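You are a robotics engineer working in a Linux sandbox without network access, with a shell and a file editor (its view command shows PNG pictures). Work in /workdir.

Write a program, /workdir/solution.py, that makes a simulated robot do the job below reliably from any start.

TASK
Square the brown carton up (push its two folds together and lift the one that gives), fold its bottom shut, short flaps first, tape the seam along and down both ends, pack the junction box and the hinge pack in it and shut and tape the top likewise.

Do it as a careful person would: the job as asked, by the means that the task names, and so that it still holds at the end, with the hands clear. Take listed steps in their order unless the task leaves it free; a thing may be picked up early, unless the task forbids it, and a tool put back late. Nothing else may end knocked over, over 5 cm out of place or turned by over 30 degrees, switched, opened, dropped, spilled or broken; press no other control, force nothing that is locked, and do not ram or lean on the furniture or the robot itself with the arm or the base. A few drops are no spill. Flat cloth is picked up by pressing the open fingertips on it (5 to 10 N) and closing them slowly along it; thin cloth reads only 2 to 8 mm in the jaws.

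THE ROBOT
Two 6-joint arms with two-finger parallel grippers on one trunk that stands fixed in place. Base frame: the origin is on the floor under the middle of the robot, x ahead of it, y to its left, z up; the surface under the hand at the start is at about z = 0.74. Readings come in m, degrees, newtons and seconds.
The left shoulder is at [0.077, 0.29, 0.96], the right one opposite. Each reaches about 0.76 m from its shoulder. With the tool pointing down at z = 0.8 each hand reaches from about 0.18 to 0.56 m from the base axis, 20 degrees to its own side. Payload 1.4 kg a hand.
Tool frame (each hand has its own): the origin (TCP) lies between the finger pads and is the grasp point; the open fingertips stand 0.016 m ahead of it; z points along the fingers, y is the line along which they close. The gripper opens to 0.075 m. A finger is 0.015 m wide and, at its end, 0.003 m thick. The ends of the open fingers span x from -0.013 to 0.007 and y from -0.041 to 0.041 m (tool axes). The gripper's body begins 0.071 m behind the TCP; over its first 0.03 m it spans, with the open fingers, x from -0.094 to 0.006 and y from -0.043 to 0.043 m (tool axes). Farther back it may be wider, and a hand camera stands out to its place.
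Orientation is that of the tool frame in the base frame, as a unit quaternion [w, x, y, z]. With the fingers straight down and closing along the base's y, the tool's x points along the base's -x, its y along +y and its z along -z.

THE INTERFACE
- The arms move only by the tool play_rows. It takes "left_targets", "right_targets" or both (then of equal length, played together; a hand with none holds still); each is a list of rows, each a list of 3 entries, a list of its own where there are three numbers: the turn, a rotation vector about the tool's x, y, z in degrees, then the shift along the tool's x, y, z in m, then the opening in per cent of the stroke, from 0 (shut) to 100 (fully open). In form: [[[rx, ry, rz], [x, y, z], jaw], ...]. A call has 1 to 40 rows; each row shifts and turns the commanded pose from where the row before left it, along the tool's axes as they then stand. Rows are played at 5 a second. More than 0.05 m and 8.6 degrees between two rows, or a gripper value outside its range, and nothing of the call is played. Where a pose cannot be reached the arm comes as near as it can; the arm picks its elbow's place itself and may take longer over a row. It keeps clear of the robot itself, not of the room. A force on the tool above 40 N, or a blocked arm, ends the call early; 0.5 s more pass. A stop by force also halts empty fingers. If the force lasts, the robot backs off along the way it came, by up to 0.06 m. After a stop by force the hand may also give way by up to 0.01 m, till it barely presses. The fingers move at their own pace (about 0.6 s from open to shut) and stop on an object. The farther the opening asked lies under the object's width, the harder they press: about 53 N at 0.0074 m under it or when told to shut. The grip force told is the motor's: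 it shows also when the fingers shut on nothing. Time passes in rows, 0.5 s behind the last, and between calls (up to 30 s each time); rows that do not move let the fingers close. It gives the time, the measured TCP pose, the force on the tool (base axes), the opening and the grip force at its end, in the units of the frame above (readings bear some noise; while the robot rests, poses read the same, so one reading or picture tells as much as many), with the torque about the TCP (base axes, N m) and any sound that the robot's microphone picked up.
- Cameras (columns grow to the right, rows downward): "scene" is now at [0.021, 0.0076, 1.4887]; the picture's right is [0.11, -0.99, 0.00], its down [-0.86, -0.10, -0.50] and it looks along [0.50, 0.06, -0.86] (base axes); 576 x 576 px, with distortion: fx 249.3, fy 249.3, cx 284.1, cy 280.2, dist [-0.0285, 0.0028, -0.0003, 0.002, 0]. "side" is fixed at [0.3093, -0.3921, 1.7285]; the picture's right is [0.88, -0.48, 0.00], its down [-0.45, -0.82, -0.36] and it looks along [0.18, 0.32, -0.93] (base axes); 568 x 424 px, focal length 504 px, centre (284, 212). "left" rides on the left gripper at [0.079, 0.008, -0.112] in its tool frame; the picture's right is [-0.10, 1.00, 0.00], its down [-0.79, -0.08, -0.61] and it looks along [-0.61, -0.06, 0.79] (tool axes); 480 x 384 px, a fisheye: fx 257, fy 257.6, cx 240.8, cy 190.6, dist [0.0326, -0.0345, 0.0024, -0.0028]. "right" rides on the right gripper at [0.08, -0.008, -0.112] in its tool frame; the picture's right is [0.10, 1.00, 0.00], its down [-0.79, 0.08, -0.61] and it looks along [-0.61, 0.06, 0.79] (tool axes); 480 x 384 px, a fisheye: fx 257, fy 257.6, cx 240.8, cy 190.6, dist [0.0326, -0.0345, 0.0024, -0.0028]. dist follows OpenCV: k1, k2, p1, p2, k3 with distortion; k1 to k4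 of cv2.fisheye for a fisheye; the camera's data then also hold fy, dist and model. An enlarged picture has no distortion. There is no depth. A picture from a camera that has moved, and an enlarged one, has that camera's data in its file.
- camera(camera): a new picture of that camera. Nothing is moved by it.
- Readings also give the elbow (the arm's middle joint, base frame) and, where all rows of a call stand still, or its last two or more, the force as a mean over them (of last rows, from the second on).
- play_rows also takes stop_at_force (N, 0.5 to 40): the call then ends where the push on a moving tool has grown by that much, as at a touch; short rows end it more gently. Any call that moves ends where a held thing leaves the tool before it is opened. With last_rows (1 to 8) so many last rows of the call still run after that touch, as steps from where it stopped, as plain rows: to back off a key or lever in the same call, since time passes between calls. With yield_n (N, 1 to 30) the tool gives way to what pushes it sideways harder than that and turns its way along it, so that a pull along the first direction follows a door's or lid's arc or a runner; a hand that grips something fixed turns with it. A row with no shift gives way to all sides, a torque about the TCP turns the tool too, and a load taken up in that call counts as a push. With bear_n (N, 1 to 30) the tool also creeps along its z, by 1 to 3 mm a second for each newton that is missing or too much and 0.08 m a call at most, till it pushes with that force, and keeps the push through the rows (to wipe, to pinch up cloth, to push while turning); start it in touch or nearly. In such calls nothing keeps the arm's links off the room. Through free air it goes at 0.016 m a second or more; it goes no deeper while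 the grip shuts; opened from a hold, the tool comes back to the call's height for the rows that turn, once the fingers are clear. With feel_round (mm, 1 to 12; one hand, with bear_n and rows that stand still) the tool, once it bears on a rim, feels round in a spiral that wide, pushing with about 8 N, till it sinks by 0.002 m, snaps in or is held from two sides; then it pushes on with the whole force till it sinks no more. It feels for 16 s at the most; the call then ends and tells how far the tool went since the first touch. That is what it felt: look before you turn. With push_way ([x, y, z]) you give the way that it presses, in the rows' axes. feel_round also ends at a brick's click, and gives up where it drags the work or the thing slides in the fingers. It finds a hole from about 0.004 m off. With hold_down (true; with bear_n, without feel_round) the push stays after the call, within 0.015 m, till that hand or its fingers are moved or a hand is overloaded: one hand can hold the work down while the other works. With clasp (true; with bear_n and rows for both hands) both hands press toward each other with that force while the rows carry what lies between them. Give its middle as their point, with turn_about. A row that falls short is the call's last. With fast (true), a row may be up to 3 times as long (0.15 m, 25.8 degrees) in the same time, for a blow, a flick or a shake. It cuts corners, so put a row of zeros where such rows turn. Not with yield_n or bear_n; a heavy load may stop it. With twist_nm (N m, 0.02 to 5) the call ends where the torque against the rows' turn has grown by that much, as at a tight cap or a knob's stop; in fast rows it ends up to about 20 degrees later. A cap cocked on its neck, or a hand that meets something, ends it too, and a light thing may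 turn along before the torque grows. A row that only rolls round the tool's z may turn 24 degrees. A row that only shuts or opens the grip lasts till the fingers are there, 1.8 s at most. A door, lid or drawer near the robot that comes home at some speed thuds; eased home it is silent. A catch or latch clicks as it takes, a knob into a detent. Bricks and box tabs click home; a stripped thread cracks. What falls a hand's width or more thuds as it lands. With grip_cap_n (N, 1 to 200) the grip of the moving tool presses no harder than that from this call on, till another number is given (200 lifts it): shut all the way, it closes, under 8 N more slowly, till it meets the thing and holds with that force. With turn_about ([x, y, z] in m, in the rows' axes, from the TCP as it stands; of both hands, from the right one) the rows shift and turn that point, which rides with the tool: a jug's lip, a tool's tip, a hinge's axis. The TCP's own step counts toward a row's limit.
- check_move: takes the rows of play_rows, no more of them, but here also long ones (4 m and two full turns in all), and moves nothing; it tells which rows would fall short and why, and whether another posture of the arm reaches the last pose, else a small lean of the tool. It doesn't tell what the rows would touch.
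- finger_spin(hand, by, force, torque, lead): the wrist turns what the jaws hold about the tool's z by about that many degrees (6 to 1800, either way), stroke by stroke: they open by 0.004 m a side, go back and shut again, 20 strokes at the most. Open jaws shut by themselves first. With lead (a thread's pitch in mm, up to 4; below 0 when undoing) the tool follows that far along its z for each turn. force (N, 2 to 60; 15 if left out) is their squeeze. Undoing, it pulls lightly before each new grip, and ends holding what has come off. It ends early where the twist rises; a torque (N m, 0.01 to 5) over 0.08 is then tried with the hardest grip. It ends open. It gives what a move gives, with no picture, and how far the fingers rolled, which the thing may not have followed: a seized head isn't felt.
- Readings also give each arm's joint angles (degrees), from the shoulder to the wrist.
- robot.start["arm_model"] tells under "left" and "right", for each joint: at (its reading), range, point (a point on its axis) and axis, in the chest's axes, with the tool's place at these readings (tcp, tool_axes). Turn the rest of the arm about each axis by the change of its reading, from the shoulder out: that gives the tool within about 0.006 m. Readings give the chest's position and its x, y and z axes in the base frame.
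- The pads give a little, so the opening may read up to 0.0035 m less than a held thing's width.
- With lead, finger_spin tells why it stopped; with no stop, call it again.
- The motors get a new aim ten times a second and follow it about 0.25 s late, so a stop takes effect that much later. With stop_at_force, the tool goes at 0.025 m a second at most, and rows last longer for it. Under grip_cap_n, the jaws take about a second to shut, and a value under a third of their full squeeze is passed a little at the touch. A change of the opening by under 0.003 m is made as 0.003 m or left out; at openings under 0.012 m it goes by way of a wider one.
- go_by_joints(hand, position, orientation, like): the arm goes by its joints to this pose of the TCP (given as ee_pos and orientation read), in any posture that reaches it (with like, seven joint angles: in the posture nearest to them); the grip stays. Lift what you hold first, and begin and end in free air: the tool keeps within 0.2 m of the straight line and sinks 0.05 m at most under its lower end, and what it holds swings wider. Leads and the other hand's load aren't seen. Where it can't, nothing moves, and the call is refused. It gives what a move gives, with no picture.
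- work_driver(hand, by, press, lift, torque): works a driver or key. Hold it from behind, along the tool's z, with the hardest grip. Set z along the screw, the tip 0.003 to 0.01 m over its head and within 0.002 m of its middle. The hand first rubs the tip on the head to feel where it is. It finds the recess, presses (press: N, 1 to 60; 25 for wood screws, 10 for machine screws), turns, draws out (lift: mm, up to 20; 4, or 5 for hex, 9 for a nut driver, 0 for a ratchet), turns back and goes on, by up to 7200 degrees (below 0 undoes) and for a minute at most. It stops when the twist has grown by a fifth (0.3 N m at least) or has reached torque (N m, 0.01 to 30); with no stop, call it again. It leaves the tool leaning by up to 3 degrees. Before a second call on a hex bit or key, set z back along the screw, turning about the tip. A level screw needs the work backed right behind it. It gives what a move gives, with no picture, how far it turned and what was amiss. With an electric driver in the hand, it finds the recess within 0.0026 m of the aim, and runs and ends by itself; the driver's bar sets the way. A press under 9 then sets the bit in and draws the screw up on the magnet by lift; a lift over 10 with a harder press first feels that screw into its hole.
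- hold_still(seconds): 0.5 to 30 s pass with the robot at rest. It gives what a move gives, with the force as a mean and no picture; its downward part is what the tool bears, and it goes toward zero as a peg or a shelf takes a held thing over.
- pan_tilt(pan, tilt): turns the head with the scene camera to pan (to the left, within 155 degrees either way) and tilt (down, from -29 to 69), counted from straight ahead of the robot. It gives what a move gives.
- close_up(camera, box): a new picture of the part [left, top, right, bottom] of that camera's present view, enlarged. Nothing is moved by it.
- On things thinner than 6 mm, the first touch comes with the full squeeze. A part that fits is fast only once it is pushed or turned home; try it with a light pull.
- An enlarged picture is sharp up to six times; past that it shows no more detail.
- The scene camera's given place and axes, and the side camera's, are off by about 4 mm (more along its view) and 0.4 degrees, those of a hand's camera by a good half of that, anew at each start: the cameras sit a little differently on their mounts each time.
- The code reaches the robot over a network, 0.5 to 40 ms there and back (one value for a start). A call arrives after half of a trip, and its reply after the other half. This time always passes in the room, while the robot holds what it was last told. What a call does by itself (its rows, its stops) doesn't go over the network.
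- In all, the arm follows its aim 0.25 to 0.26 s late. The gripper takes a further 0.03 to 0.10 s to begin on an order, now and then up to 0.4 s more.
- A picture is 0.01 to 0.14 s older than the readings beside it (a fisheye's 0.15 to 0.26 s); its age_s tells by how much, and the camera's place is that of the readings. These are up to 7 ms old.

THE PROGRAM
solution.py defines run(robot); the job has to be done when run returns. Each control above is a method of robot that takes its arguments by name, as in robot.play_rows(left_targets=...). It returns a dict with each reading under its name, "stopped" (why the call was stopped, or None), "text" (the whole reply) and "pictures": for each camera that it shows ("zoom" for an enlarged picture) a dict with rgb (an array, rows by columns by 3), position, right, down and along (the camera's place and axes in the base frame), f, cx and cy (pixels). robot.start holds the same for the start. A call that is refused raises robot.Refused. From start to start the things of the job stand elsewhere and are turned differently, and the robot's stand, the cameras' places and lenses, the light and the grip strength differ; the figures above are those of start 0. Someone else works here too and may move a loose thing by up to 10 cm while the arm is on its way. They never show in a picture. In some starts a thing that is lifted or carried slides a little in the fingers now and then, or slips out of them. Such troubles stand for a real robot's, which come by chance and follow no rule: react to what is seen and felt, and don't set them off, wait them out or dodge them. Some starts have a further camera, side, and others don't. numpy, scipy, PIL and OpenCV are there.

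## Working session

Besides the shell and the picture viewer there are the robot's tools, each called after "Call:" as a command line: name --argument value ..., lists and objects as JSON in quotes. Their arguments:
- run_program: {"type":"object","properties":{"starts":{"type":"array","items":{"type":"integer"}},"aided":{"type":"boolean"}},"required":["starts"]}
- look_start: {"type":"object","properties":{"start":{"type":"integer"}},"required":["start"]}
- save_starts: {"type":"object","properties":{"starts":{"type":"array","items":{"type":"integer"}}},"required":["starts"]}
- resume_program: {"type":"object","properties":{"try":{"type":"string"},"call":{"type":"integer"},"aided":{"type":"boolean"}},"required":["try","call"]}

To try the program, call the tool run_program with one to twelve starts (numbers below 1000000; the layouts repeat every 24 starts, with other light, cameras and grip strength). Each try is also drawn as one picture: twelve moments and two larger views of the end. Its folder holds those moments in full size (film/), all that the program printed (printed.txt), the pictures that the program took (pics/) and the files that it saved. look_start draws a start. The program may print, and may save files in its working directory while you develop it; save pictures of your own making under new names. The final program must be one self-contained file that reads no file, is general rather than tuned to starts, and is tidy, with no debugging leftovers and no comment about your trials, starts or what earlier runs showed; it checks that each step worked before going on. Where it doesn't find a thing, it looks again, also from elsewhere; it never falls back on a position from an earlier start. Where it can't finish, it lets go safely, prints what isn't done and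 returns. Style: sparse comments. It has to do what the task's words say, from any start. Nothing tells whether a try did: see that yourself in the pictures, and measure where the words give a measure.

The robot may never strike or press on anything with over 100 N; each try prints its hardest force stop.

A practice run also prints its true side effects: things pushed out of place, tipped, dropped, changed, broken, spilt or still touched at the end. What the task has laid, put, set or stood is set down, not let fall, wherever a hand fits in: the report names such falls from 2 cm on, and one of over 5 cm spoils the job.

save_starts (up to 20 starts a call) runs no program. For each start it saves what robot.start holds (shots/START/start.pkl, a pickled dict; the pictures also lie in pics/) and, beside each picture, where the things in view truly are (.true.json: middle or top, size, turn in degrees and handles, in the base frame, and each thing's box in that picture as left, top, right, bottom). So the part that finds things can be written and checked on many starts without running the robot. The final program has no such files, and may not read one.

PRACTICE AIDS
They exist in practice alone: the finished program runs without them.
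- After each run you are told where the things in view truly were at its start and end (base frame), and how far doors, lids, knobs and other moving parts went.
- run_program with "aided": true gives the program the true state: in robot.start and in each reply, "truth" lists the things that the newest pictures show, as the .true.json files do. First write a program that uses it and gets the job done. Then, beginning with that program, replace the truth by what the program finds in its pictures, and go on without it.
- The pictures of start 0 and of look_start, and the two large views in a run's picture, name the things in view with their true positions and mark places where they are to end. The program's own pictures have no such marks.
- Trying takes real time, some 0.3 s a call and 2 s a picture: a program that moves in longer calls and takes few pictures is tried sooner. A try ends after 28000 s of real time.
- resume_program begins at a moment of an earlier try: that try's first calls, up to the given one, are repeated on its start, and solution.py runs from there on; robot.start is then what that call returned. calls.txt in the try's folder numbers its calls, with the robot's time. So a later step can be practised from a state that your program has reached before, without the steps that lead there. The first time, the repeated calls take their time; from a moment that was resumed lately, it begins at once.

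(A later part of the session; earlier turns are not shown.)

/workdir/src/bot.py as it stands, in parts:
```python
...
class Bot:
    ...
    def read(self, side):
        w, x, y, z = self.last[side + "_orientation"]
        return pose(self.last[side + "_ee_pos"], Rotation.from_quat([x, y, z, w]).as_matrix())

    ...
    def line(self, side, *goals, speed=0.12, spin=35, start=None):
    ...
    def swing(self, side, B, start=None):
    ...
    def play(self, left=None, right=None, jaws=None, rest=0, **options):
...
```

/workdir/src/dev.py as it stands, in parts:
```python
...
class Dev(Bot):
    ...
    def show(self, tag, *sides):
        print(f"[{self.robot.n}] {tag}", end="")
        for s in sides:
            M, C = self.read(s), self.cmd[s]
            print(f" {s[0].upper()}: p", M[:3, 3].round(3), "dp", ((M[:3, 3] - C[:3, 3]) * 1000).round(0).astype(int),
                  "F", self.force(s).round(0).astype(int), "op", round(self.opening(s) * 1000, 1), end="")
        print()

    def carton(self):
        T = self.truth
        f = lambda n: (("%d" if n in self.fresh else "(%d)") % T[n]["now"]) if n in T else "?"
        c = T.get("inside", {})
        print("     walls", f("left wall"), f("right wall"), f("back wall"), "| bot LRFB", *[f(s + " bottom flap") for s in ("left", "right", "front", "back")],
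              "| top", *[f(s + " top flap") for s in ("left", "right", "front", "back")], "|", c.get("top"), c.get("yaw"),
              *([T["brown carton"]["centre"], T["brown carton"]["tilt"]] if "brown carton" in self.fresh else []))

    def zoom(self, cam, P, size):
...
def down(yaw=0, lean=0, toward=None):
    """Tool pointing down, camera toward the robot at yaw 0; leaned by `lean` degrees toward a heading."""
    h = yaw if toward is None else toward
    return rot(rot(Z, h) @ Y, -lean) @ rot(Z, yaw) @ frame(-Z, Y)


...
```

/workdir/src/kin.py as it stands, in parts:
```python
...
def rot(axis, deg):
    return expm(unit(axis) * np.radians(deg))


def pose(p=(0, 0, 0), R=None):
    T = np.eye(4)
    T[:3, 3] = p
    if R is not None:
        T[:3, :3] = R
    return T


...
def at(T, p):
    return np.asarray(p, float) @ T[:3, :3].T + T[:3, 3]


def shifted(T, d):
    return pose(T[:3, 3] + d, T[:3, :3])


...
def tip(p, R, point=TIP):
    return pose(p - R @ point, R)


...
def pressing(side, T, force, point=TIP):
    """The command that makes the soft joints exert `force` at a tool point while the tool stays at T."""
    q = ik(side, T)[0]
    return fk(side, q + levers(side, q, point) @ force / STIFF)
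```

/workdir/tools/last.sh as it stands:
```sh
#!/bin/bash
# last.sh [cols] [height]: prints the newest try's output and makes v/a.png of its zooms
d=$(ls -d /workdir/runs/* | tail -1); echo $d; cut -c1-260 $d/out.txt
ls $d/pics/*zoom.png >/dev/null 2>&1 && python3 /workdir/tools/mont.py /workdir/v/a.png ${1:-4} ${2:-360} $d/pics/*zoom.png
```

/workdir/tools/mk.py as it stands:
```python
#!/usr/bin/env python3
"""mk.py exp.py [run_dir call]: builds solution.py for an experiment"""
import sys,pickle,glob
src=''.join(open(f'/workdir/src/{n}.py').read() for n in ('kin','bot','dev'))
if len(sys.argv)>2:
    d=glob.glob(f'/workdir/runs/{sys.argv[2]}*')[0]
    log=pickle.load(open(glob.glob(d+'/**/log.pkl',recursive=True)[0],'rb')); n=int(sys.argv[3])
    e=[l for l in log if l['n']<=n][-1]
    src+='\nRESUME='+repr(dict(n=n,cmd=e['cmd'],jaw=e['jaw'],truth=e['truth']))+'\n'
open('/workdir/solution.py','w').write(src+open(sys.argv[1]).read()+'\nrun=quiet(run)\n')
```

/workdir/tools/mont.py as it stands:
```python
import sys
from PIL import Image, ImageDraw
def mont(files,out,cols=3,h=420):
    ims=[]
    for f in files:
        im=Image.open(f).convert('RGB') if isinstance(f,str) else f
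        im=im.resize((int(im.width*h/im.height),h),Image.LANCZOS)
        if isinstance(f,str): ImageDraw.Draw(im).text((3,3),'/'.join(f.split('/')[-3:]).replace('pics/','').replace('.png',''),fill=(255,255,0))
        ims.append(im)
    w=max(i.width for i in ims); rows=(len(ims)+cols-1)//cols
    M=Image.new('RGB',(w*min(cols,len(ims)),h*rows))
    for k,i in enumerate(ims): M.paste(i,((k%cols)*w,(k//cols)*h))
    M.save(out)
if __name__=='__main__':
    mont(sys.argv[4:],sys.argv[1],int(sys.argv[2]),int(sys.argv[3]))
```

```bash
cd /workdir && tools/last.sh 3 360
```

```text
/workdir/runs/011_start0
     walls 2 2 178 | bot LRFB 0 0 0 0 | top 0 ? 0 0 | [0.423, -0.061, 0.813] -96.0
[3] table L: p [0.483 0.062 0.753] dp [ 7  3 11] F [0 0 1] op 0.0 R: p [ 0.438 -0.335  0.752] dp [ 3 -6 10] F [-1 -1  3] op 0.0
[6] near L: p [0.477 0.045 0.755] dp [3 3 8] F [-3  0  1] op 0.0 R: p [ 0.435 -0.322  0.753] dp [ 5 -4  0] F [ 2 -1  1] op 0.0
[8] near L: p [0.477 0.045 0.755] dp [3 3 8] F [-2  1  2] op 0.0 R: p [ 0.43  -0.316  0.754] dp [-2 -2 -9] F [ 2 -2 -2] op 0.0
[10] near L: p [0.477 0.045 0.755] dp [3 3 8] F [-3  1  1] op 0.0 R: p [ 0.433 -0.314  0.756] dp [ -9  -1 -14] F [ 0 -1 -2] op 0.0
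[12] near L: p [0.477 0.045 0.755] dp [3 3 8] F [-2  1  2] op 0.0 R: p [ 0.439 -0.312  0.76 ] dp [-5 -2 -9] F [ 1 -1 -2] op 0.0
[17] F8 L: p [0.468 0.021 0.759] dp [4 1 7] F [-1  0  1] op 0.0 R: p [ 0.44  -0.285  0.772] dp [ 4 -4 -1] F [ 1 -1  0] op 0.0
     walls 2 2 178 | bot LRFB 0 0 0 0 | top 0 ? 0 0 | [0.426, -0.046, 0.813] -96.0 [0.466, -0.05, 0.741] 0
[18] F10 L: p [0.465 0.016 0.762] dp [4 4 6] F [-1  1  1] op 0.0 R: p [ 0.433 -0.277  0.779] dp [-2 -3 -9] F [ 2 -2 -1] op 0.0
     walls 2 2 178 | bot LRFB 0 0 0 0 | top 0 ? 0 0 | [0.426, -0.046, 0.813] -96.0 [0.466, -0.05, 0.741] 0
[19] F14 L: p [0.46  0.    0.768] dp [4 4 4] F [-1  1  1] op 0.0 R: p [ 0.434 -0.262  0.795] dp [  0  -4 -12] F [ 3 -2 -2] op 0.0
     walls 2 2 178 | bot LRFB 0 0 0 0 | top 0 ? 0 0 | [0.426, -0.046, 0.813] -96.0 [0.466, -0.05, 0.741] 0
[24] F18 L: p [ 0.452 -0.015  0.776] dp [2 4 3] F [-3  1  1] op 0.0 R: p [ 0.432 -0.248  0.804] dp [  1  -3 -11] F [ 3 -2 -2] op 0.0
     walls 2 2 178 | bot LRFB 0 0 0 0 | top 0 0 0 0 | [0.426, -0.046, 0.813] -96.0 [0.466, -0.05, 0.741] 0
[25] F22 L: p [ 0.443 -0.029  0.783] dp [0 4 1] F [-4  1  1] op 0.0 R: p [ 0.429 -0.234  0.813] dp [ -1  -3 -12] F [ 3 -2 -2] op 0.0
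     walls 2 2 178 | bot LRFB 0 0 0 0 | top 0 0 0 0 | [0.426, -0.046, 0.813] -96.0 [0.466, -0.05, 0.741] 0
[26] F26 L: p [ 0.436 -0.042  0.791] dp [ 1  4 -1] F [-3  1  1] op 0.0 R: p [ 0.426 -0.221  0.824] dp [ -2  -3 -10] F [ 1 -1 -2] op 0.0
     walls 2 2 178 | bot LRFB 0 0 0 0 | top 0 0 0 0 | [0.426, -0.046, 0.813] -96.0 [0.466, -0.05, 0.741] 0
[27] F30 L: p [ 0.428 -0.056  0.799] dp [ 0  4 -2] F [-2  1  1] op 0.0 R: p [ 0.427 -0.21   0.833] dp [  0  -3 -11] F [ 2 -2 -2] op 0.0
     walls 2 2 178 | bot LRFB 0 0 0 0 | top 0 0 0 0 | [0.426, -0.046, 0.813] -96.0 [0.466, -0.05, 0.741] 0
```

View /workdir/v/a.png

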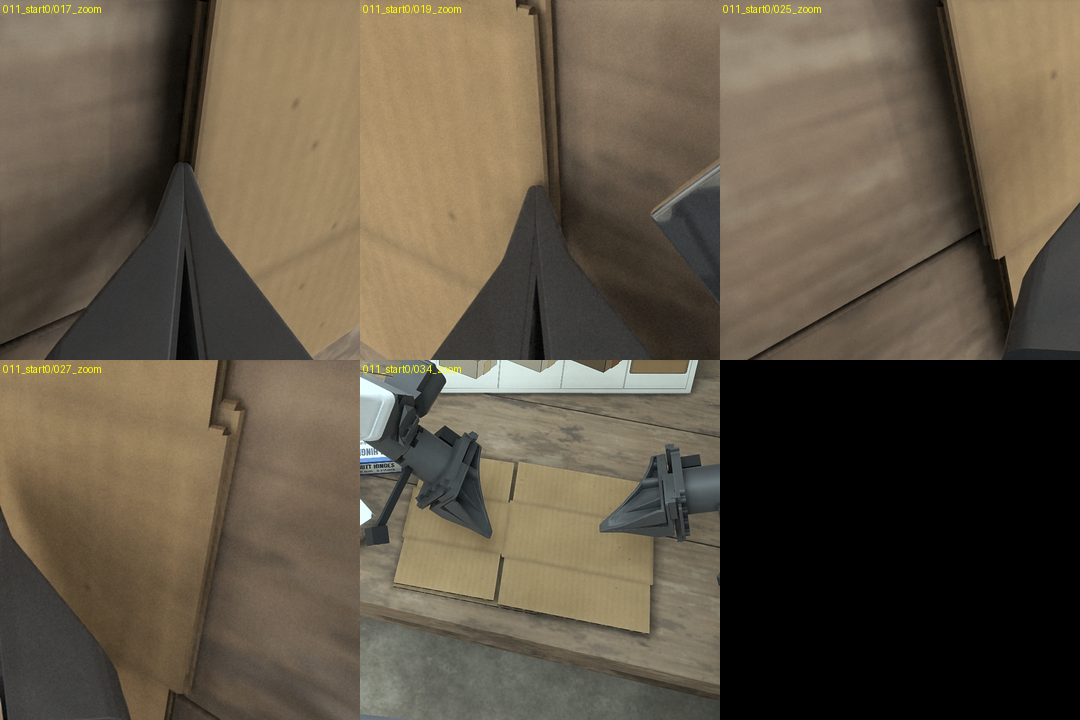

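```bash
cd /workdir && cat >> src/dev.py <<'EOF'


def flat(b):
    c=b.truth["inside"]; z=b.truth["junction box"]["foot_top_z"][0]
    return pose([c["top"][0],c["top"][1],z],rot(Z,c["yaw"]))@pose([0,0.0397,0]), c["yaw"]
EOF
cat > exp/e5.py <<'EOF'

def run(robot):
    b=Dev(robot)
    C,yaw=flat(b); U,V=C[:3,0],C[:3,1]
    RL=down(yaw,25,yaw); RR=down(yaw+90,0,yaw+180)
    P=lambda u,v,h,R: tip(at(C,[u,v,h]),R)
    b.play(left=b.swing("left",P(0.13,-0.135,0.06,RL)),right=b.swing("right",P(0.13,0.14,0.06,RR)),jaws={"left":0,"right":0})
    b.play(left=b.line("left",P(0.13,-0.135,-0.012,RL),speed=0.06),right=b.line("right",P(0.13,0.14,-0.012,RR),speed=0.06),rest=2); b.show("table","left","right")
    b.play(left=b.line("left",P(0.13,-0.095,-0.012,RL),speed=0.04),right=b.line("right",P(0.13,0.10,-0.012,RR),speed=0.04),rest=2); b.show("touch","left","right"); b.carton()
    b.zoom("scene",at(C,[0.07,0,0]),0.45)
    for h in (0.02,0.04,0.07):
        b.play(left=b.line("left",P(0.13,-0.095,h,RL),speed=0.04),right=b.line("right",P(0.13,0.10,h,RR),speed=0.04),rest=2); b.show("lift","left","right"); b.carton()
    b.zoom("scene",at(C,[0.07,0,0]),0.45)
    b.play(left=b.line("left",P(0.13,-0.14,0.06,RL),speed=0.04),right=b.line("right",P(0.13,0.14,0.06,RR),speed=0.04),rest=2); b.carton()
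    b.zoom("scene",at(C,[0.07,0,0]),0.45)
EOF
tools/mk.py exp/e5.py
```

```text
(no output)
```

Call:
run_program --starts '[19]' --aided true

```text
start 19: the program ran to its end; ended at 15 s after 11 calls; force stops 0; side effects: none; picture: runs/012_start19/film.png
truly, at the start (base frame, m): brown carton middle [0.398, -0.022, 0.735], turned -95.0 degrees; junction box middle [0.356, 0.209, 0.754], turned -91.0 degrees; brown carton inside top [0.359, -0.019, 0.806], turned -95.0 degrees; hinge pack middle [0.478, 0.175, 0.75], turned 53.0 degrees; red tape gun middle [0.489, -0.459, 0.762], turned 30.0 degrees; brown carton left bottom flap middle [0.323, 0.014, 0.741], turned to 0.0 degrees (shut 90.0, open 0.0); brown carton left wall middle [0.401, 0.008, 0.741], turned to 2.0 degrees (shut 90.0, open 0.0); brown carton front bottom flap middle [0.317, -0.016, 0.735], turned to 0.0 degrees (shut 90.0, open 0.0); brown carton left top flap middle [0.478, 0.002, 0.741], turned to 0.0 degrees (shut 90.0, open 0.0); brown carton front top flap middle [0.479, -0.029, 0.735], turned to 0.0 degrees (shut 90.0, open 0.0); brown carton right wall middle [0.385, -0.192, 0.737], turned to 2.0 degrees (shut 90.0, open 0.0); brown carton right bottom flap middle [0.308, -0.186, 0.737], turned to -0.0 degrees (shut 90.0, open 0.0); brown carton right top flap middle [0.462, -0.198, 0.737], turned to -0.0 degrees (shut 90.0, open 0.0); brown carton back wall middle [0.387, -0.162, 0.744], turned to 178.0 degrees (shut 90.0, open 0.0); brown carton back bottom flap middle [0.306, -0.155, 0.744], turned to 0.0 degrees (shut 90.0, open 0.0); brown carton back top flap middle [0.468, -0.168, 0.744], turned to 0.0 degrees (shut 90.0, open 0.0)
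truly, at the end (base frame, m): brown carton middle [0.407, -0.032, 0.735], turned -97.0 degrees; junction box middle [0.356, 0.209, 0.754], turned -91.0 degrees; brown carton inside top [0.368, -0.027, 0.807], turned -97.0 degrees; hinge pack middle [0.478, 0.175, 0.75], turned 53.0 degrees; brown carton back top flap middle [0.472, -0.18, 0.744], turned to -0.3 degrees (shut 90.0, open 0.0); brown carton back bottom flap middle [0.31, -0.161, 0.744], turned to -0.2 degrees (shut 90.0, open 0.0); brown carton front bottom flap middle [0.327, -0.022, 0.735], turned to -0.0 degrees (shut 90.0, open 0.0); brown carton back wall middle [0.391, -0.171, 0.744], turned to 178.0 degrees (shut 90.0, open 0.0); brown carton front top flap middle [0.488, -0.041, 0.735], turned to 0.7 degrees (shut 90.0, open 0.0); brown carton left bottom flap middle [0.334, 0.007, 0.741], turned to 0.1 degrees (shut 90.0, open 0.0); brown carton left top flap middle [0.488, -0.011, 0.741], turned to -0.5 degrees (shut 90.0, open 0.0); brown carton left wall middle [0.411, -0.002, 0.741], turned to 2.0 degrees (shut 90.0, open 0.0); leaflet middle [0.77, -0.061, 0.866], turned -100.0 degrees; red tape gun middle [0.489, -0.459, 0.762], turned 30.0 degrees
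truly, parts that move: brown carton left bottom flap turns from 90 (shut) to 0 (open) degrees: 0 at the start, 0 to 0.1 on the way, 0.1 at the end; brown carton left wall turns from 90 (shut) to 0 (open) degrees: 2 at the start, 2 to 4 on the way, 2 at the end; brown carton front bottom flap turns from 90 (shut) to 0 (open) degrees: 0 at the start, 0 to 0.1 on the way, -0 at the end; brown carton left top flap turns from 90 (shut) to 0 (open) degrees: 0 at the start, -0.5 to 0 on the way, -0.5 at the end; brown carton front top flap turns from 90 (shut) to 0 (open) degrees: 0 at the start, 0 to 0.7 on the way, 0.7 at the end; brown carton right wall turns from 90 (shut) to 0 (open) degrees: 2 at the start, 2 to 4 on the way, 2 at the end; brown carton right bottom flap turns from 90 (shut) to 0 (open) degrees: -0 at the start, -0 to 0.3 on the way, 0.3 at the end; brown carton right top flap turns from 90 (shut) to 0 (open) degrees: -0 at the start, -0 to 0.5 on the way, 0.5 at the end
```

```bash
cd /workdir && tools/last.sh 3 360
```

```text
/workdir/runs/012_start19
!! limit right -2.4 [ 14.  71. -59.  77.  -0.  19.]
[2] table L: p [ 0.257 -0.138  0.745] dp [ 3 -5 10] F [0 0 1] op 0.0 R: p [ 0.531 -0.161  0.75 ] dp [ 4  3 13] F [-2  0  1] op 0.0
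[3] touch L: p [ 0.264 -0.134  0.74 ] dp [-29   3   5] F [-7  4  3] op 0.0 R: p [ 0.52  -0.153  0.75 ] dp [34  8 13] F [8 1 5] op 0.0
     walls 2 2 178 | bot LRFB 0 0 0 0 | top 0 0 0 0 | [0.359, -0.019, 0.806] -95.0 [0.398, -0.022, 0.735] 0
[6] lift L: p [ 0.265 -0.126  0.744] dp [-28  11 -23] F [-3  0 -2] op 0.0 R: p [ 0.504 -0.159  0.756] dp [ 17   1 -13] F [ 6  1 -2] op 0.0
     walls 2 2 177 | bot LRFB 0 0 0 0 | top 0 0 0 0 | [0.361, -0.014, 0.807] -98.0 [0.401, -0.02, 0.736] 1
[7] lift L: p [ 0.265 -0.124  0.762] dp [-28  13 -25] F [-3  1 -2] op 0.0 R: p [ 0.503 -0.16   0.773] dp [ 17   0 -16] F [ 3 -1 -2] op 0.0
     walls 3 3 176 | bot LRFB 0 0 0 0 | top 0 0 0 0 | [0.362, -0.011, 0.813] -98.0 [0.401, -0.021, 0.742] 4
[8] lift L: p [ 0.266 -0.125  0.793] dp [-27  12 -25] F [-3  0 -3] op 0.0 R: p [ 0.505 -0.16   0.802] dp [ 18   0 -16] F [ 3  0 -2] op 0.0
     walls 4 4 176 | bot LRFB 0 0 0 0 | top 0 0 0 0 | [0.363, -0.007, 0.825] -98.0 [0.401, -0.026, 0.755] 11
!! limit right -2.4 [ 14.  71. -59.  77.  -0.  19.]
     walls 2 2 178 | bot LRFB 0 0 0 0 | top 0 0 0 0 | [0.368, -0.027, 0.807] -97.0 [0.407, -0.032, 0.735] 0
```

View /workdir/v/a.png

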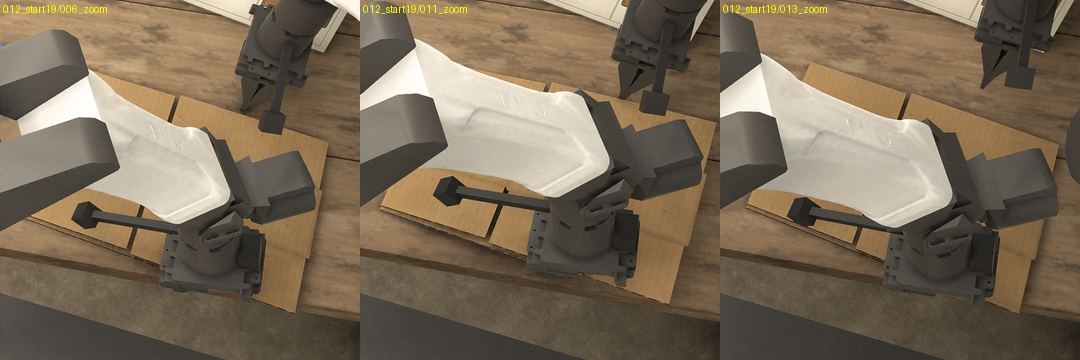

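```bash
cd /workdir && cat > exp/e5.py <<'EOF'

def run(robot):
    b=Dev(robot)
    C,yaw=flat(b); U,V=C[:3,0],C[:3,1]
    RL=down(yaw+90,35,yaw); RR=down(yaw+180,30,yaw+180)
    L=lambda u,h,R=RL: tip(at(C,[u,0,h]),R)
    Rr=lambda u,h,R=RR: tip(at(C,[u,0,h]),R)
    b.play(left=b.swing("left",L(-0.125,0.1)),right=b.swing("right",Rr(0.265,0.1)),jaws={"left":0,"right":30})
    b.play(left=b.line("left",L(-0.125,-0.02),speed=0.06),right=b.line("right",Rr(0.265,-0.015),speed=0.06),rest=2); b.show("table","left","right")
    b.play(left=b.line("left",L(-0.09,-0.02),speed=0.04),right=b.line("right",Rr(0.23,-0.01),speed=0.04),rest=2); b.show("touch","left","right"); b.carton()
    A,B=b.read("left"),b.read("right")
    for F,h in ((8,0),(12,0.015),(16,0.03),(20,0.03),(24,0.03),(28,0.03),(32,0.03),(36,0.03)):
        if not b.play(left=b.line("left",pressing("left",A,U*F-Z*5),speed=0.05),right=b.line("right",pressing("right",shifted(B,Z*h),-U*F+Z*F*h/0.34),speed=0.05),rest=4): break
        b.show(f"F{F}","left","right"); b.carton()
        if F==16: b.zoom("left",at(C,[-0.1,0,0]),0.1)
        if b.truth["left wall"]["now"]>5: break
    b.zoom("scene",at(C,[0.07,0,0]),0.5)
EOF
tools/mk.py exp/e5.py
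```

```text
(no output)
```

Call:
run_program --starts '[19]' --aided true

```text
start 19: the program ran to its end; ended at 22 s after 15 calls; force stops 0; side effects: none; picture: runs/013_start19/film.png
truly, at the start (base frame, m): brown carton middle [0.398, -0.022, 0.735], turned -95.0 degrees; junction box middle [0.356, 0.209, 0.754], turned -91.0 degrees; brown carton inside top [0.359, -0.019, 0.806], turned -95.0 degrees; hinge pack middle [0.478, 0.175, 0.75], turned 53.0 degrees; red tape gun middle [0.489, -0.459, 0.762], turned 30.0 degrees; brown carton left bottom flap middle [0.323, 0.014, 0.741], turned to 0.0 degrees (shut 90.0, open 0.0); brown carton left wall middle [0.401, 0.008, 0.741], turned to 2.0 degrees (shut 90.0, open 0.0); brown carton front bottom flap middle [0.317, -0.016, 0.735], turned to 0.0 degrees (shut 90.0, open 0.0); brown carton left top flap middle [0.478, 0.002, 0.741], turned to 0.0 degrees (shut 90.0, open 0.0); brown carton front top flap middle [0.479, -0.029, 0.735], turned to 0.0 degrees (shut 90.0, open 0.0); brown carton right wall middle [0.385, -0.192, 0.737], turned to 2.0 degrees (shut 90.0, open 0.0); brown carton right bottom flap middle [0.308, -0.186, 0.737], turned to -0.0 degrees (shut 90.0, open 0.0); brown carton right top flap middle [0.462, -0.198, 0.737], turned to -0.0 degrees (shut 90.0, open 0.0); brown carton back wall middle [0.387, -0.162, 0.744], turned to 178.0 degrees (shut 90.0, open 0.0); brown carton back bottom flap middle [0.306, -0.155, 0.744], turned to 0.0 degrees (shut 90.0, open 0.0); brown carton back top flap middle [0.468, -0.168, 0.744], turned to 0.0 degrees (shut 90.0, open 0.0)
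truly, at the end (base frame, m): brown carton middle [0.392, -0.058, 0.735], turned -92.0 degrees; junction box middle [0.356, 0.209, 0.754], turned -91.0 degrees; brown carton inside top [0.353, -0.057, 0.807], turned -92.0 degrees; hinge pack middle [0.478, 0.174, 0.75], turned 53.0 degrees; brown carton left wall middle [0.394, -0.028, 0.741], turned to 2.0 degrees (shut 90.0, open 0.0); brown carton left bottom flap middle [0.316, -0.025, 0.741], turned to 0.0 degrees (shut 90.0, open 0.0); brown carton back wall middle [0.387, -0.198, 0.744], turned to 178.0 degrees (shut 90.0, open 0.0); brown carton front bottom flap middle [0.311, -0.055, 0.735], turned to 0.0 degrees (shut 90.0, open 0.0); brown carton back bottom flap middle [0.306, -0.195, 0.744], turned to 0.0 degrees (shut 90.0, open 0.0); brown carton left top flap middle [0.471, -0.031, 0.741], turned to 0.0 degrees (shut 90.0, open 0.0); brown carton front top flap middle [0.474, -0.062, 0.735], turned to -0.0 degrees (shut 90.0, open 0.0); brown carton back top flap middle [0.468, -0.201, 0.744], turned to 0.0 degrees (shut 90.0, open 0.0); red tape gun middle [0.489, -0.459, 0.762], turned 30.0 degrees; leaflet middle [0.77, -0.061, 0.866], turned -100.0 degrees
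truly, parts that move: brown carton left bottom flap turns from 90 (shut) to 0 (open) degrees: 0 at the start, 0 to 0 on the way, 0 at the end; brown carton left wall turns from 90 (shut) to 0 (open) degrees: 2 at the start, 2 to 2 on the way, 2 at the end; brown carton front bottom flap turns from 90 (shut) to 0 (open) degrees: 0 at the start, 0 to 0 on the way, 0 at the end; brown carton left top flap turns from 90 (shut) to 0 (open) degrees: 0 at the start, 0 to 0 on the way, 0 at the end; brown carton front top flap turns from 90 (shut) to 0 (open) degrees: 0 at the start, 0 to 0 on the way, -0 at the end; brown carton right wall turns from 90 (shut) to 0 (open) degrees: 2 at the start, 2 to 2 on the way, 2 at the end; brown carton right bottom flap turns from 90 (shut) to 0 (open) degrees: -0 at the start, -0 to -0 on the way, 0 at the end; brown carton right top flap turns from 90 (shut) to 0 (open) degrees: -0 at the start, -0 to -0 on the way, -0 at the end
```

```bash
cd /workdir && tools/last.sh 3 360
```

```text
/workdir/runs/013_start19
[2] table L: p [0.415 0.106 0.752] dp [ 4 -5 26] F [-3  2  9] op 0.0 R: p [ 0.377 -0.298  0.75 ] dp [ 2 -4 18] F [-4 -2 15] op 22.0
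[3] touch L: p [0.415 0.08  0.745] dp [ 8  3 19] F [-2  4  7] op 0.0 R: p [ 0.378 -0.292  0.75 ] dp [  0 -33  14] F [ -3 -11  18] op 22.0
     walls 2 2 178 | bot LRFB 0 0 0 0 | top 0 0 0 0 | [0.359, -0.021, 0.806] -95.0 [0.398, -0.024, 0.735] 0
[4] F8 L: p [0.416 0.077 0.746] dp [10 18  3] F [0 7 4] op 0.0 R: p [ 0.379 -0.276  0.754] dp [ -1 -18  -3] F [-1 -4  1] op 22.4
     walls 2 2 178 | bot LRFB 0 0 0 0 | top 0 0 0 0 | [0.362, -0.02, 0.806] -97.0 [0.401, -0.025, 0.735] 0
[5] F12 L: p [0.406 0.048 0.754] dp [3 3 4] F [-1  3  2] op 0.0 R: p [ 0.376 -0.243  0.77 ] dp [-5 -3 -7] F [ 0 -2 -1] op 22.4
     walls 2 2 178 | bot LRFB 0 0 0 0 | top 0 0 0 0 | [0.353, -0.058, 0.81] -92.0 [0.392, -0.057, 0.738] 2
[6] F16 L: p [0.4   0.036 0.762] dp [0 5 3] F [-3  1  1] op 0.0 R: p [ 0.376 -0.227  0.788] dp [ -6  -4 -11] F [ 0  0 -2] op 22.4
     walls 2 2 178 | bot LRFB 0 0 0 0 | top 0 0 0 0 | [0.353, -0.057, 0.807] -92.0 [0.392, -0.058, 0.735] 0
[9] F20 L: p [0.397 0.023 0.77 ] dp [1 5 2] F [-3  1  1] op 0.0 R: p [ 0.376 -0.211  0.796] dp [ -6  -4 -10] F [ 1  0 -2] op 22.4
     walls 2 2 178 | bot LRFB 0 0 0 0 | top 0 0 0 0 | [0.353, -0.057, 0.807] -92.0 [0.392, -0.058, 0.735] 0
[10] F24 L: p [0.391 0.011 0.778] dp [0 6 0] F [-2  1  1] op 0.0 R: p [ 0.374 -0.194  0.803] dp [ -6  -3 -10] F [ 1 -1 -2] op 22.4
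     walls 2 2 178 | bot LRFB 0 0 0 0 | top 0 0 0 0 | [0.353, -0.057, 0.807] -92.0 [0.392, -0.058, 0.735] 0
[11] F28 L: p [ 0.386 -0.002  0.787] dp [ 0  5 -1] F [-2  1  1] op 0.0 R: p [ 0.374 -0.18   0.812] dp [ -5  -5 -10] F [ 0  0 -2] op 22.4
     walls 2 2 178 | bot LRFB 0 0 0 0 | top 0 0 0 0 | [0.353, -0.057, 0.807] -92.0 [0.392, -0.058, 0.735] 0
[12] F32 L: p [ 0.379 -0.014  0.795] dp [-1  4 -2] F [-2  1  0] op 0.0 R: p [ 0.372 -0.165  0.821] dp [ -5  -5 -10] F [ 0  0 -2] op 22.4
     walls 2 2 178 | bot LRFB 0 0 0 0 | top 0 0 0 0 | [0.353, -0.057, 0.807] -92.0 [0.392, -0.058, 0.735] 0
[13] F36 L: p [ 0.372 -0.024  0.804] dp [-1  5 -3] F [-2  1  0] op 0.0 R: p [ 0.369 -0.152  0.83 ] dp [ -6  -5 -12] F [ 0  0 -2] op 22.4
     walls 2 2 178 | bot LRFB 0 0 0 0 | top 0 0 0 0 | [0.353, -0.057, 0.807] -92.0 [0.392, -0.058, 0.735] 0
```

View /workdir/v/a.png

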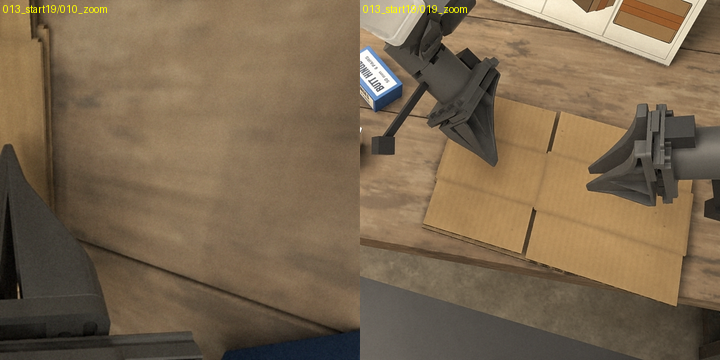

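```bash
cd /workdir && ls && cat src/kin.py && cat src/bot.py
```

```text
exp
pics
runs
shots
solution.py
src
start0
tools
v
import numpy as np
import cv2
from scipy.spatial.transform import Rotation
from scipy.optimize import least_squares

X, Y, Z = np.eye(3)
BASE = {"left": np.array([0.06, 0.3, 0.96]), "right": np.array([0.06, -0.3, 0.96])}
UPPER, FORE, FORE_BEND, WRIST = 0.264, np.hypot(0.245, 0.06), np.arctan2(0.06, 0.245), 0.074
REACH = UPPER + FORE - 0.006
TCP = np.array([0.044, 0.0, 0.1663])
LOW = np.radians([-148, -88, -88, -88, -88, -118])
HIGH = np.radians([148, 118, 85, 88, 88, 118])
FLANGE = np.array([[0.0, 0, 1], [0, 1, 0], [-1, 0, 0]])


def vec(*a):
    return np.array(a, float)


def unit(v):
    v = np.asarray(v, float)
    return v / np.linalg.norm(v)


def expm(w):
    return cv2.Rodrigues(np.asarray(w, float))[0]


def logm(R):
    return Rotation.from_matrix(R).as_rotvec()


def rot(axis, deg):
    return expm(unit(axis) * np.radians(deg))


def pose(p=(0, 0, 0), R=None):
    T = np.eye(4)
    T[:3, 3] = p
    if R is not None:
        T[:3, :3] = R
    return T


def inv(T):
    return pose(-T[:3, :3].T @ T[:3, 3], T[:3, :3].T)


def at(T, p):
    return np.asarray(p, float) @ T[:3, :3].T + T[:3, 3]


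def shifted(T, d):
    return pose(T[:3, 3] + d, T[:3, :3])


def blend(A, B, t):
    R = A[:3, :3] @ expm(t * logm(A[:3, :3].T @ B[:3, :3]))
    return pose(A[:3, 3] + t * (B[:3, 3] - A[:3, 3]), R)


def frame(z, y):
    z = unit(z)
    x = unit(np.cross(y, z))
    return np.column_stack([x, np.cross(z, x), z])


def wrap(deg, period=360):
    return (deg + period / 2) % period - period / 2


def chain(side, q):
    """Joint origins, joint axes and the tool pose at joint angles q."""
    R = expm(Z * q[0])
    p = BASE[side]
    points, axes = [p], [Z]
    for step, axis, angle in (((0.02, 0, 0), Y, q[1]), ((0, 0, UPPER), Y, q[2]), ((0.245, 0, 0.06), Y, q[3]),
                              ((WRIST, 0, 0), -Z, q[4]), ((0, 0, 0), X, q[5])):
        p = p + R @ step
        points.append(p)
        axes.append(R @ axis)
        R = R @ expm(axis * angle)
    R = R @ FLANGE
    return np.array(points), np.array(axes), pose(p + R @ TCP, R)


def fk(side, q):
    return chain(side, q)[2]


def ik(side, T):
    """Elbow-up joint angles for a tool pose, and their least distance from a limit in degrees."""
    w = T[:3, 3] - T[:3, :3] @ TCP - BASE[side]
    yaw = np.arctan2(w[1], w[0])
    R = expm(-Z * yaw) @ T[:3, :3] @ FLANGE.T
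    pitch = np.arctan2(-R[2, 0], R[0, 0])
    if pitch < -np.pi / 2:
        pitch += 2 * np.pi
    swing = -np.arcsin(np.clip(R[1, 0], -1, 1))
    roll = np.arctan2(-R[1, 2], R[1, 1])
    r = np.hypot(w[0], w[1]) - 0.02 - WRIST * np.cos(pitch)
    h = w[2] + WRIST * np.sin(pitch)
    d = np.hypot(r, h)
    elbow = np.arccos(np.clip((min(d, REACH) ** 2 - UPPER ** 2 - FORE ** 2) / (2 * UPPER * FORE), -1, 1))
    q2 = np.arctan2(r, h) - np.arctan2(FORE * np.sin(elbow), UPPER + FORE * np.cos(elbow))
    q3 = elbow + FORE_BEND - np.pi / 2
    q = np.array([yaw, q2, q3, pitch - q2 - q3, swing, roll])
    stretch = (REACH - d) * 500
    return q, min(np.degrees(np.minimum(q - LOW, HIGH - q)).min(), stretch)


def reachable(side, T):
    q, margin = ik(side, T)
    return T if margin > 1.5 else fk(side, np.clip(q, LOW + 0.026, HIGH - 0.026))


STIFF = vec(80, 80, 80, 10, 10, 10)
TIP = vec(0, 0, 0.016)


def tip(p, R, point=TIP):
    return pose(p - R @ point, R)


def levers(side, q, point):
    points, axes, T = chain(side, q)
    return np.cross(axes, at(T, point) - points)


def pressing(side, T, force, point=TIP):
    """The command that makes the soft joints exert `force` at a tool point while the tool stays at T."""
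    q = ik(side, T)[0]
    return fk(side, q + levers(side, q, point) @ force / STIFF)


import re
SIDES = ("left", "right")


class Halt(Exception):
    pass


class Bot:
    def __init__(self, robot):
        self.robot = robot
        self.last = robot.start
        self.cmd = {s: self.read(s) for s in SIDES}
        self.jaw = {s: 100.0 for s in SIDES}

    def read(self, side):
        w, x, y, z = self.last[side + "_orientation"]
        return pose(self.last[side + "_ee_pos"], Rotation.from_quat([x, y, z, w]).as_matrix())

    def opening(self, side):
        return self.last[side + "_opening"]

    def force(self, side):
        return vec(*self.last.get(side + "_mean force", self.last[side + "_force"]))

    def line(self, side, *goals, speed=0.12, spin=35, start=None):
        path, A = [], self.cmd[side] if start is None else start
        for B in goals:
            n = int(np.ceil(max(np.linalg.norm(B[:3, 3] - A[:3, 3]) / (0.2 * speed),
                                np.degrees(np.linalg.norm(logm(A[:3, :3].T @ B[:3, :3]))) / (0.2 * spin), 1)))
            path += [blend(A, B, (i + 1) / n) for i in range(n)]
            A = B
        return path

    def swing(self, side, B, start=None):
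        A = self.cmd[side] if start is None else start
        qa, qb = ik(side, A)[0], ik(side, B)[0]
        for n in range(1, 200):
            path = [A] + [fk(side, qa + (qb - qa) * (i + 1) / n) for i in range(n - 1)] + [B]
            steps = [inv(P) @ Q for P, Q in zip(path, path[1:])]
            if all(np.linalg.norm(D[:3, 3]) < 0.04 and np.linalg.norm(logm(D[:3, :3])) < 0.14 for D in steps):
                break
        return path[1:]

    def play(self, left=None, right=None, jaws=None, rest=0, **options):
        paths = {s: list(p) for s, p in zip(SIDES, (left, right)) if p is not None}
        for s, value in (jaws or {}).items():
            self.jaw[s] = float(value)
            paths.setdefault(s, [self.cmd[s]])
        n = max(map(len, paths.values())) + rest
        for s, p in paths.items():
            p += [p[-1]] * (n - len(p))
            m = min(ik(s, T)[1] for T in p)
            if m < 0:
                print("!! limit", s, round(m, 1), np.degrees(min((ik(s, T) for T in p), key=lambda a: a[1])[0]).round(0))
            p[:] = [reachable(s, T) for T in p]
        for first in range(0, n, 40):
            args = {}
            for s, p in paths.items():
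                part = [self.cmd[s]] + p[first:first + 40]
                steps = [inv(P) @ Q for P, Q in zip(part, part[1:])]
                args[s + "_targets"] = [[np.degrees(logm(D[:3, :3])).tolist(), D[:3, 3].tolist(), self.jaw[s]] for D in steps]
            self.last = self.robot.play_rows(**args, **options)
            why = self.last["stopped"] or next((v for k, v in self.last.items() if "out of reach" in k), None)
            row = re.search(r"row (\d+)", why or "")
            end = min(first + (int(row.group(1)) if row else 40), n) - 1
            for s, p in paths.items():
                self.cmd[s] = self.read(s) if "now the measured" in (why or "") else p[end]
            self.after()
            if why:
                print("!! stopped", why)
                return False
        return True

    def after(self):
        pass

    def go(self, side, *goals, jaw=None, speed=0.12, spin=35, **options):
        return self.play(**{side: self.line(side, *goals, speed=speed, spin=spin)}, jaws=None if jaw is None else {side: jaw}, **options)

    def grip(self, side, jaw, **options):
        return self.play(jaws={side: jaw}, rest=2, **options)

    def settle(self, side, goal, rounds=2):
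        for _ in range(rounds):
            error = ik(side, goal)[0] - ik(side, self.read(side))[0]
            self.go(side, fk(side, ik(side, self.cmd[side])[0] + error), rest=1)
```

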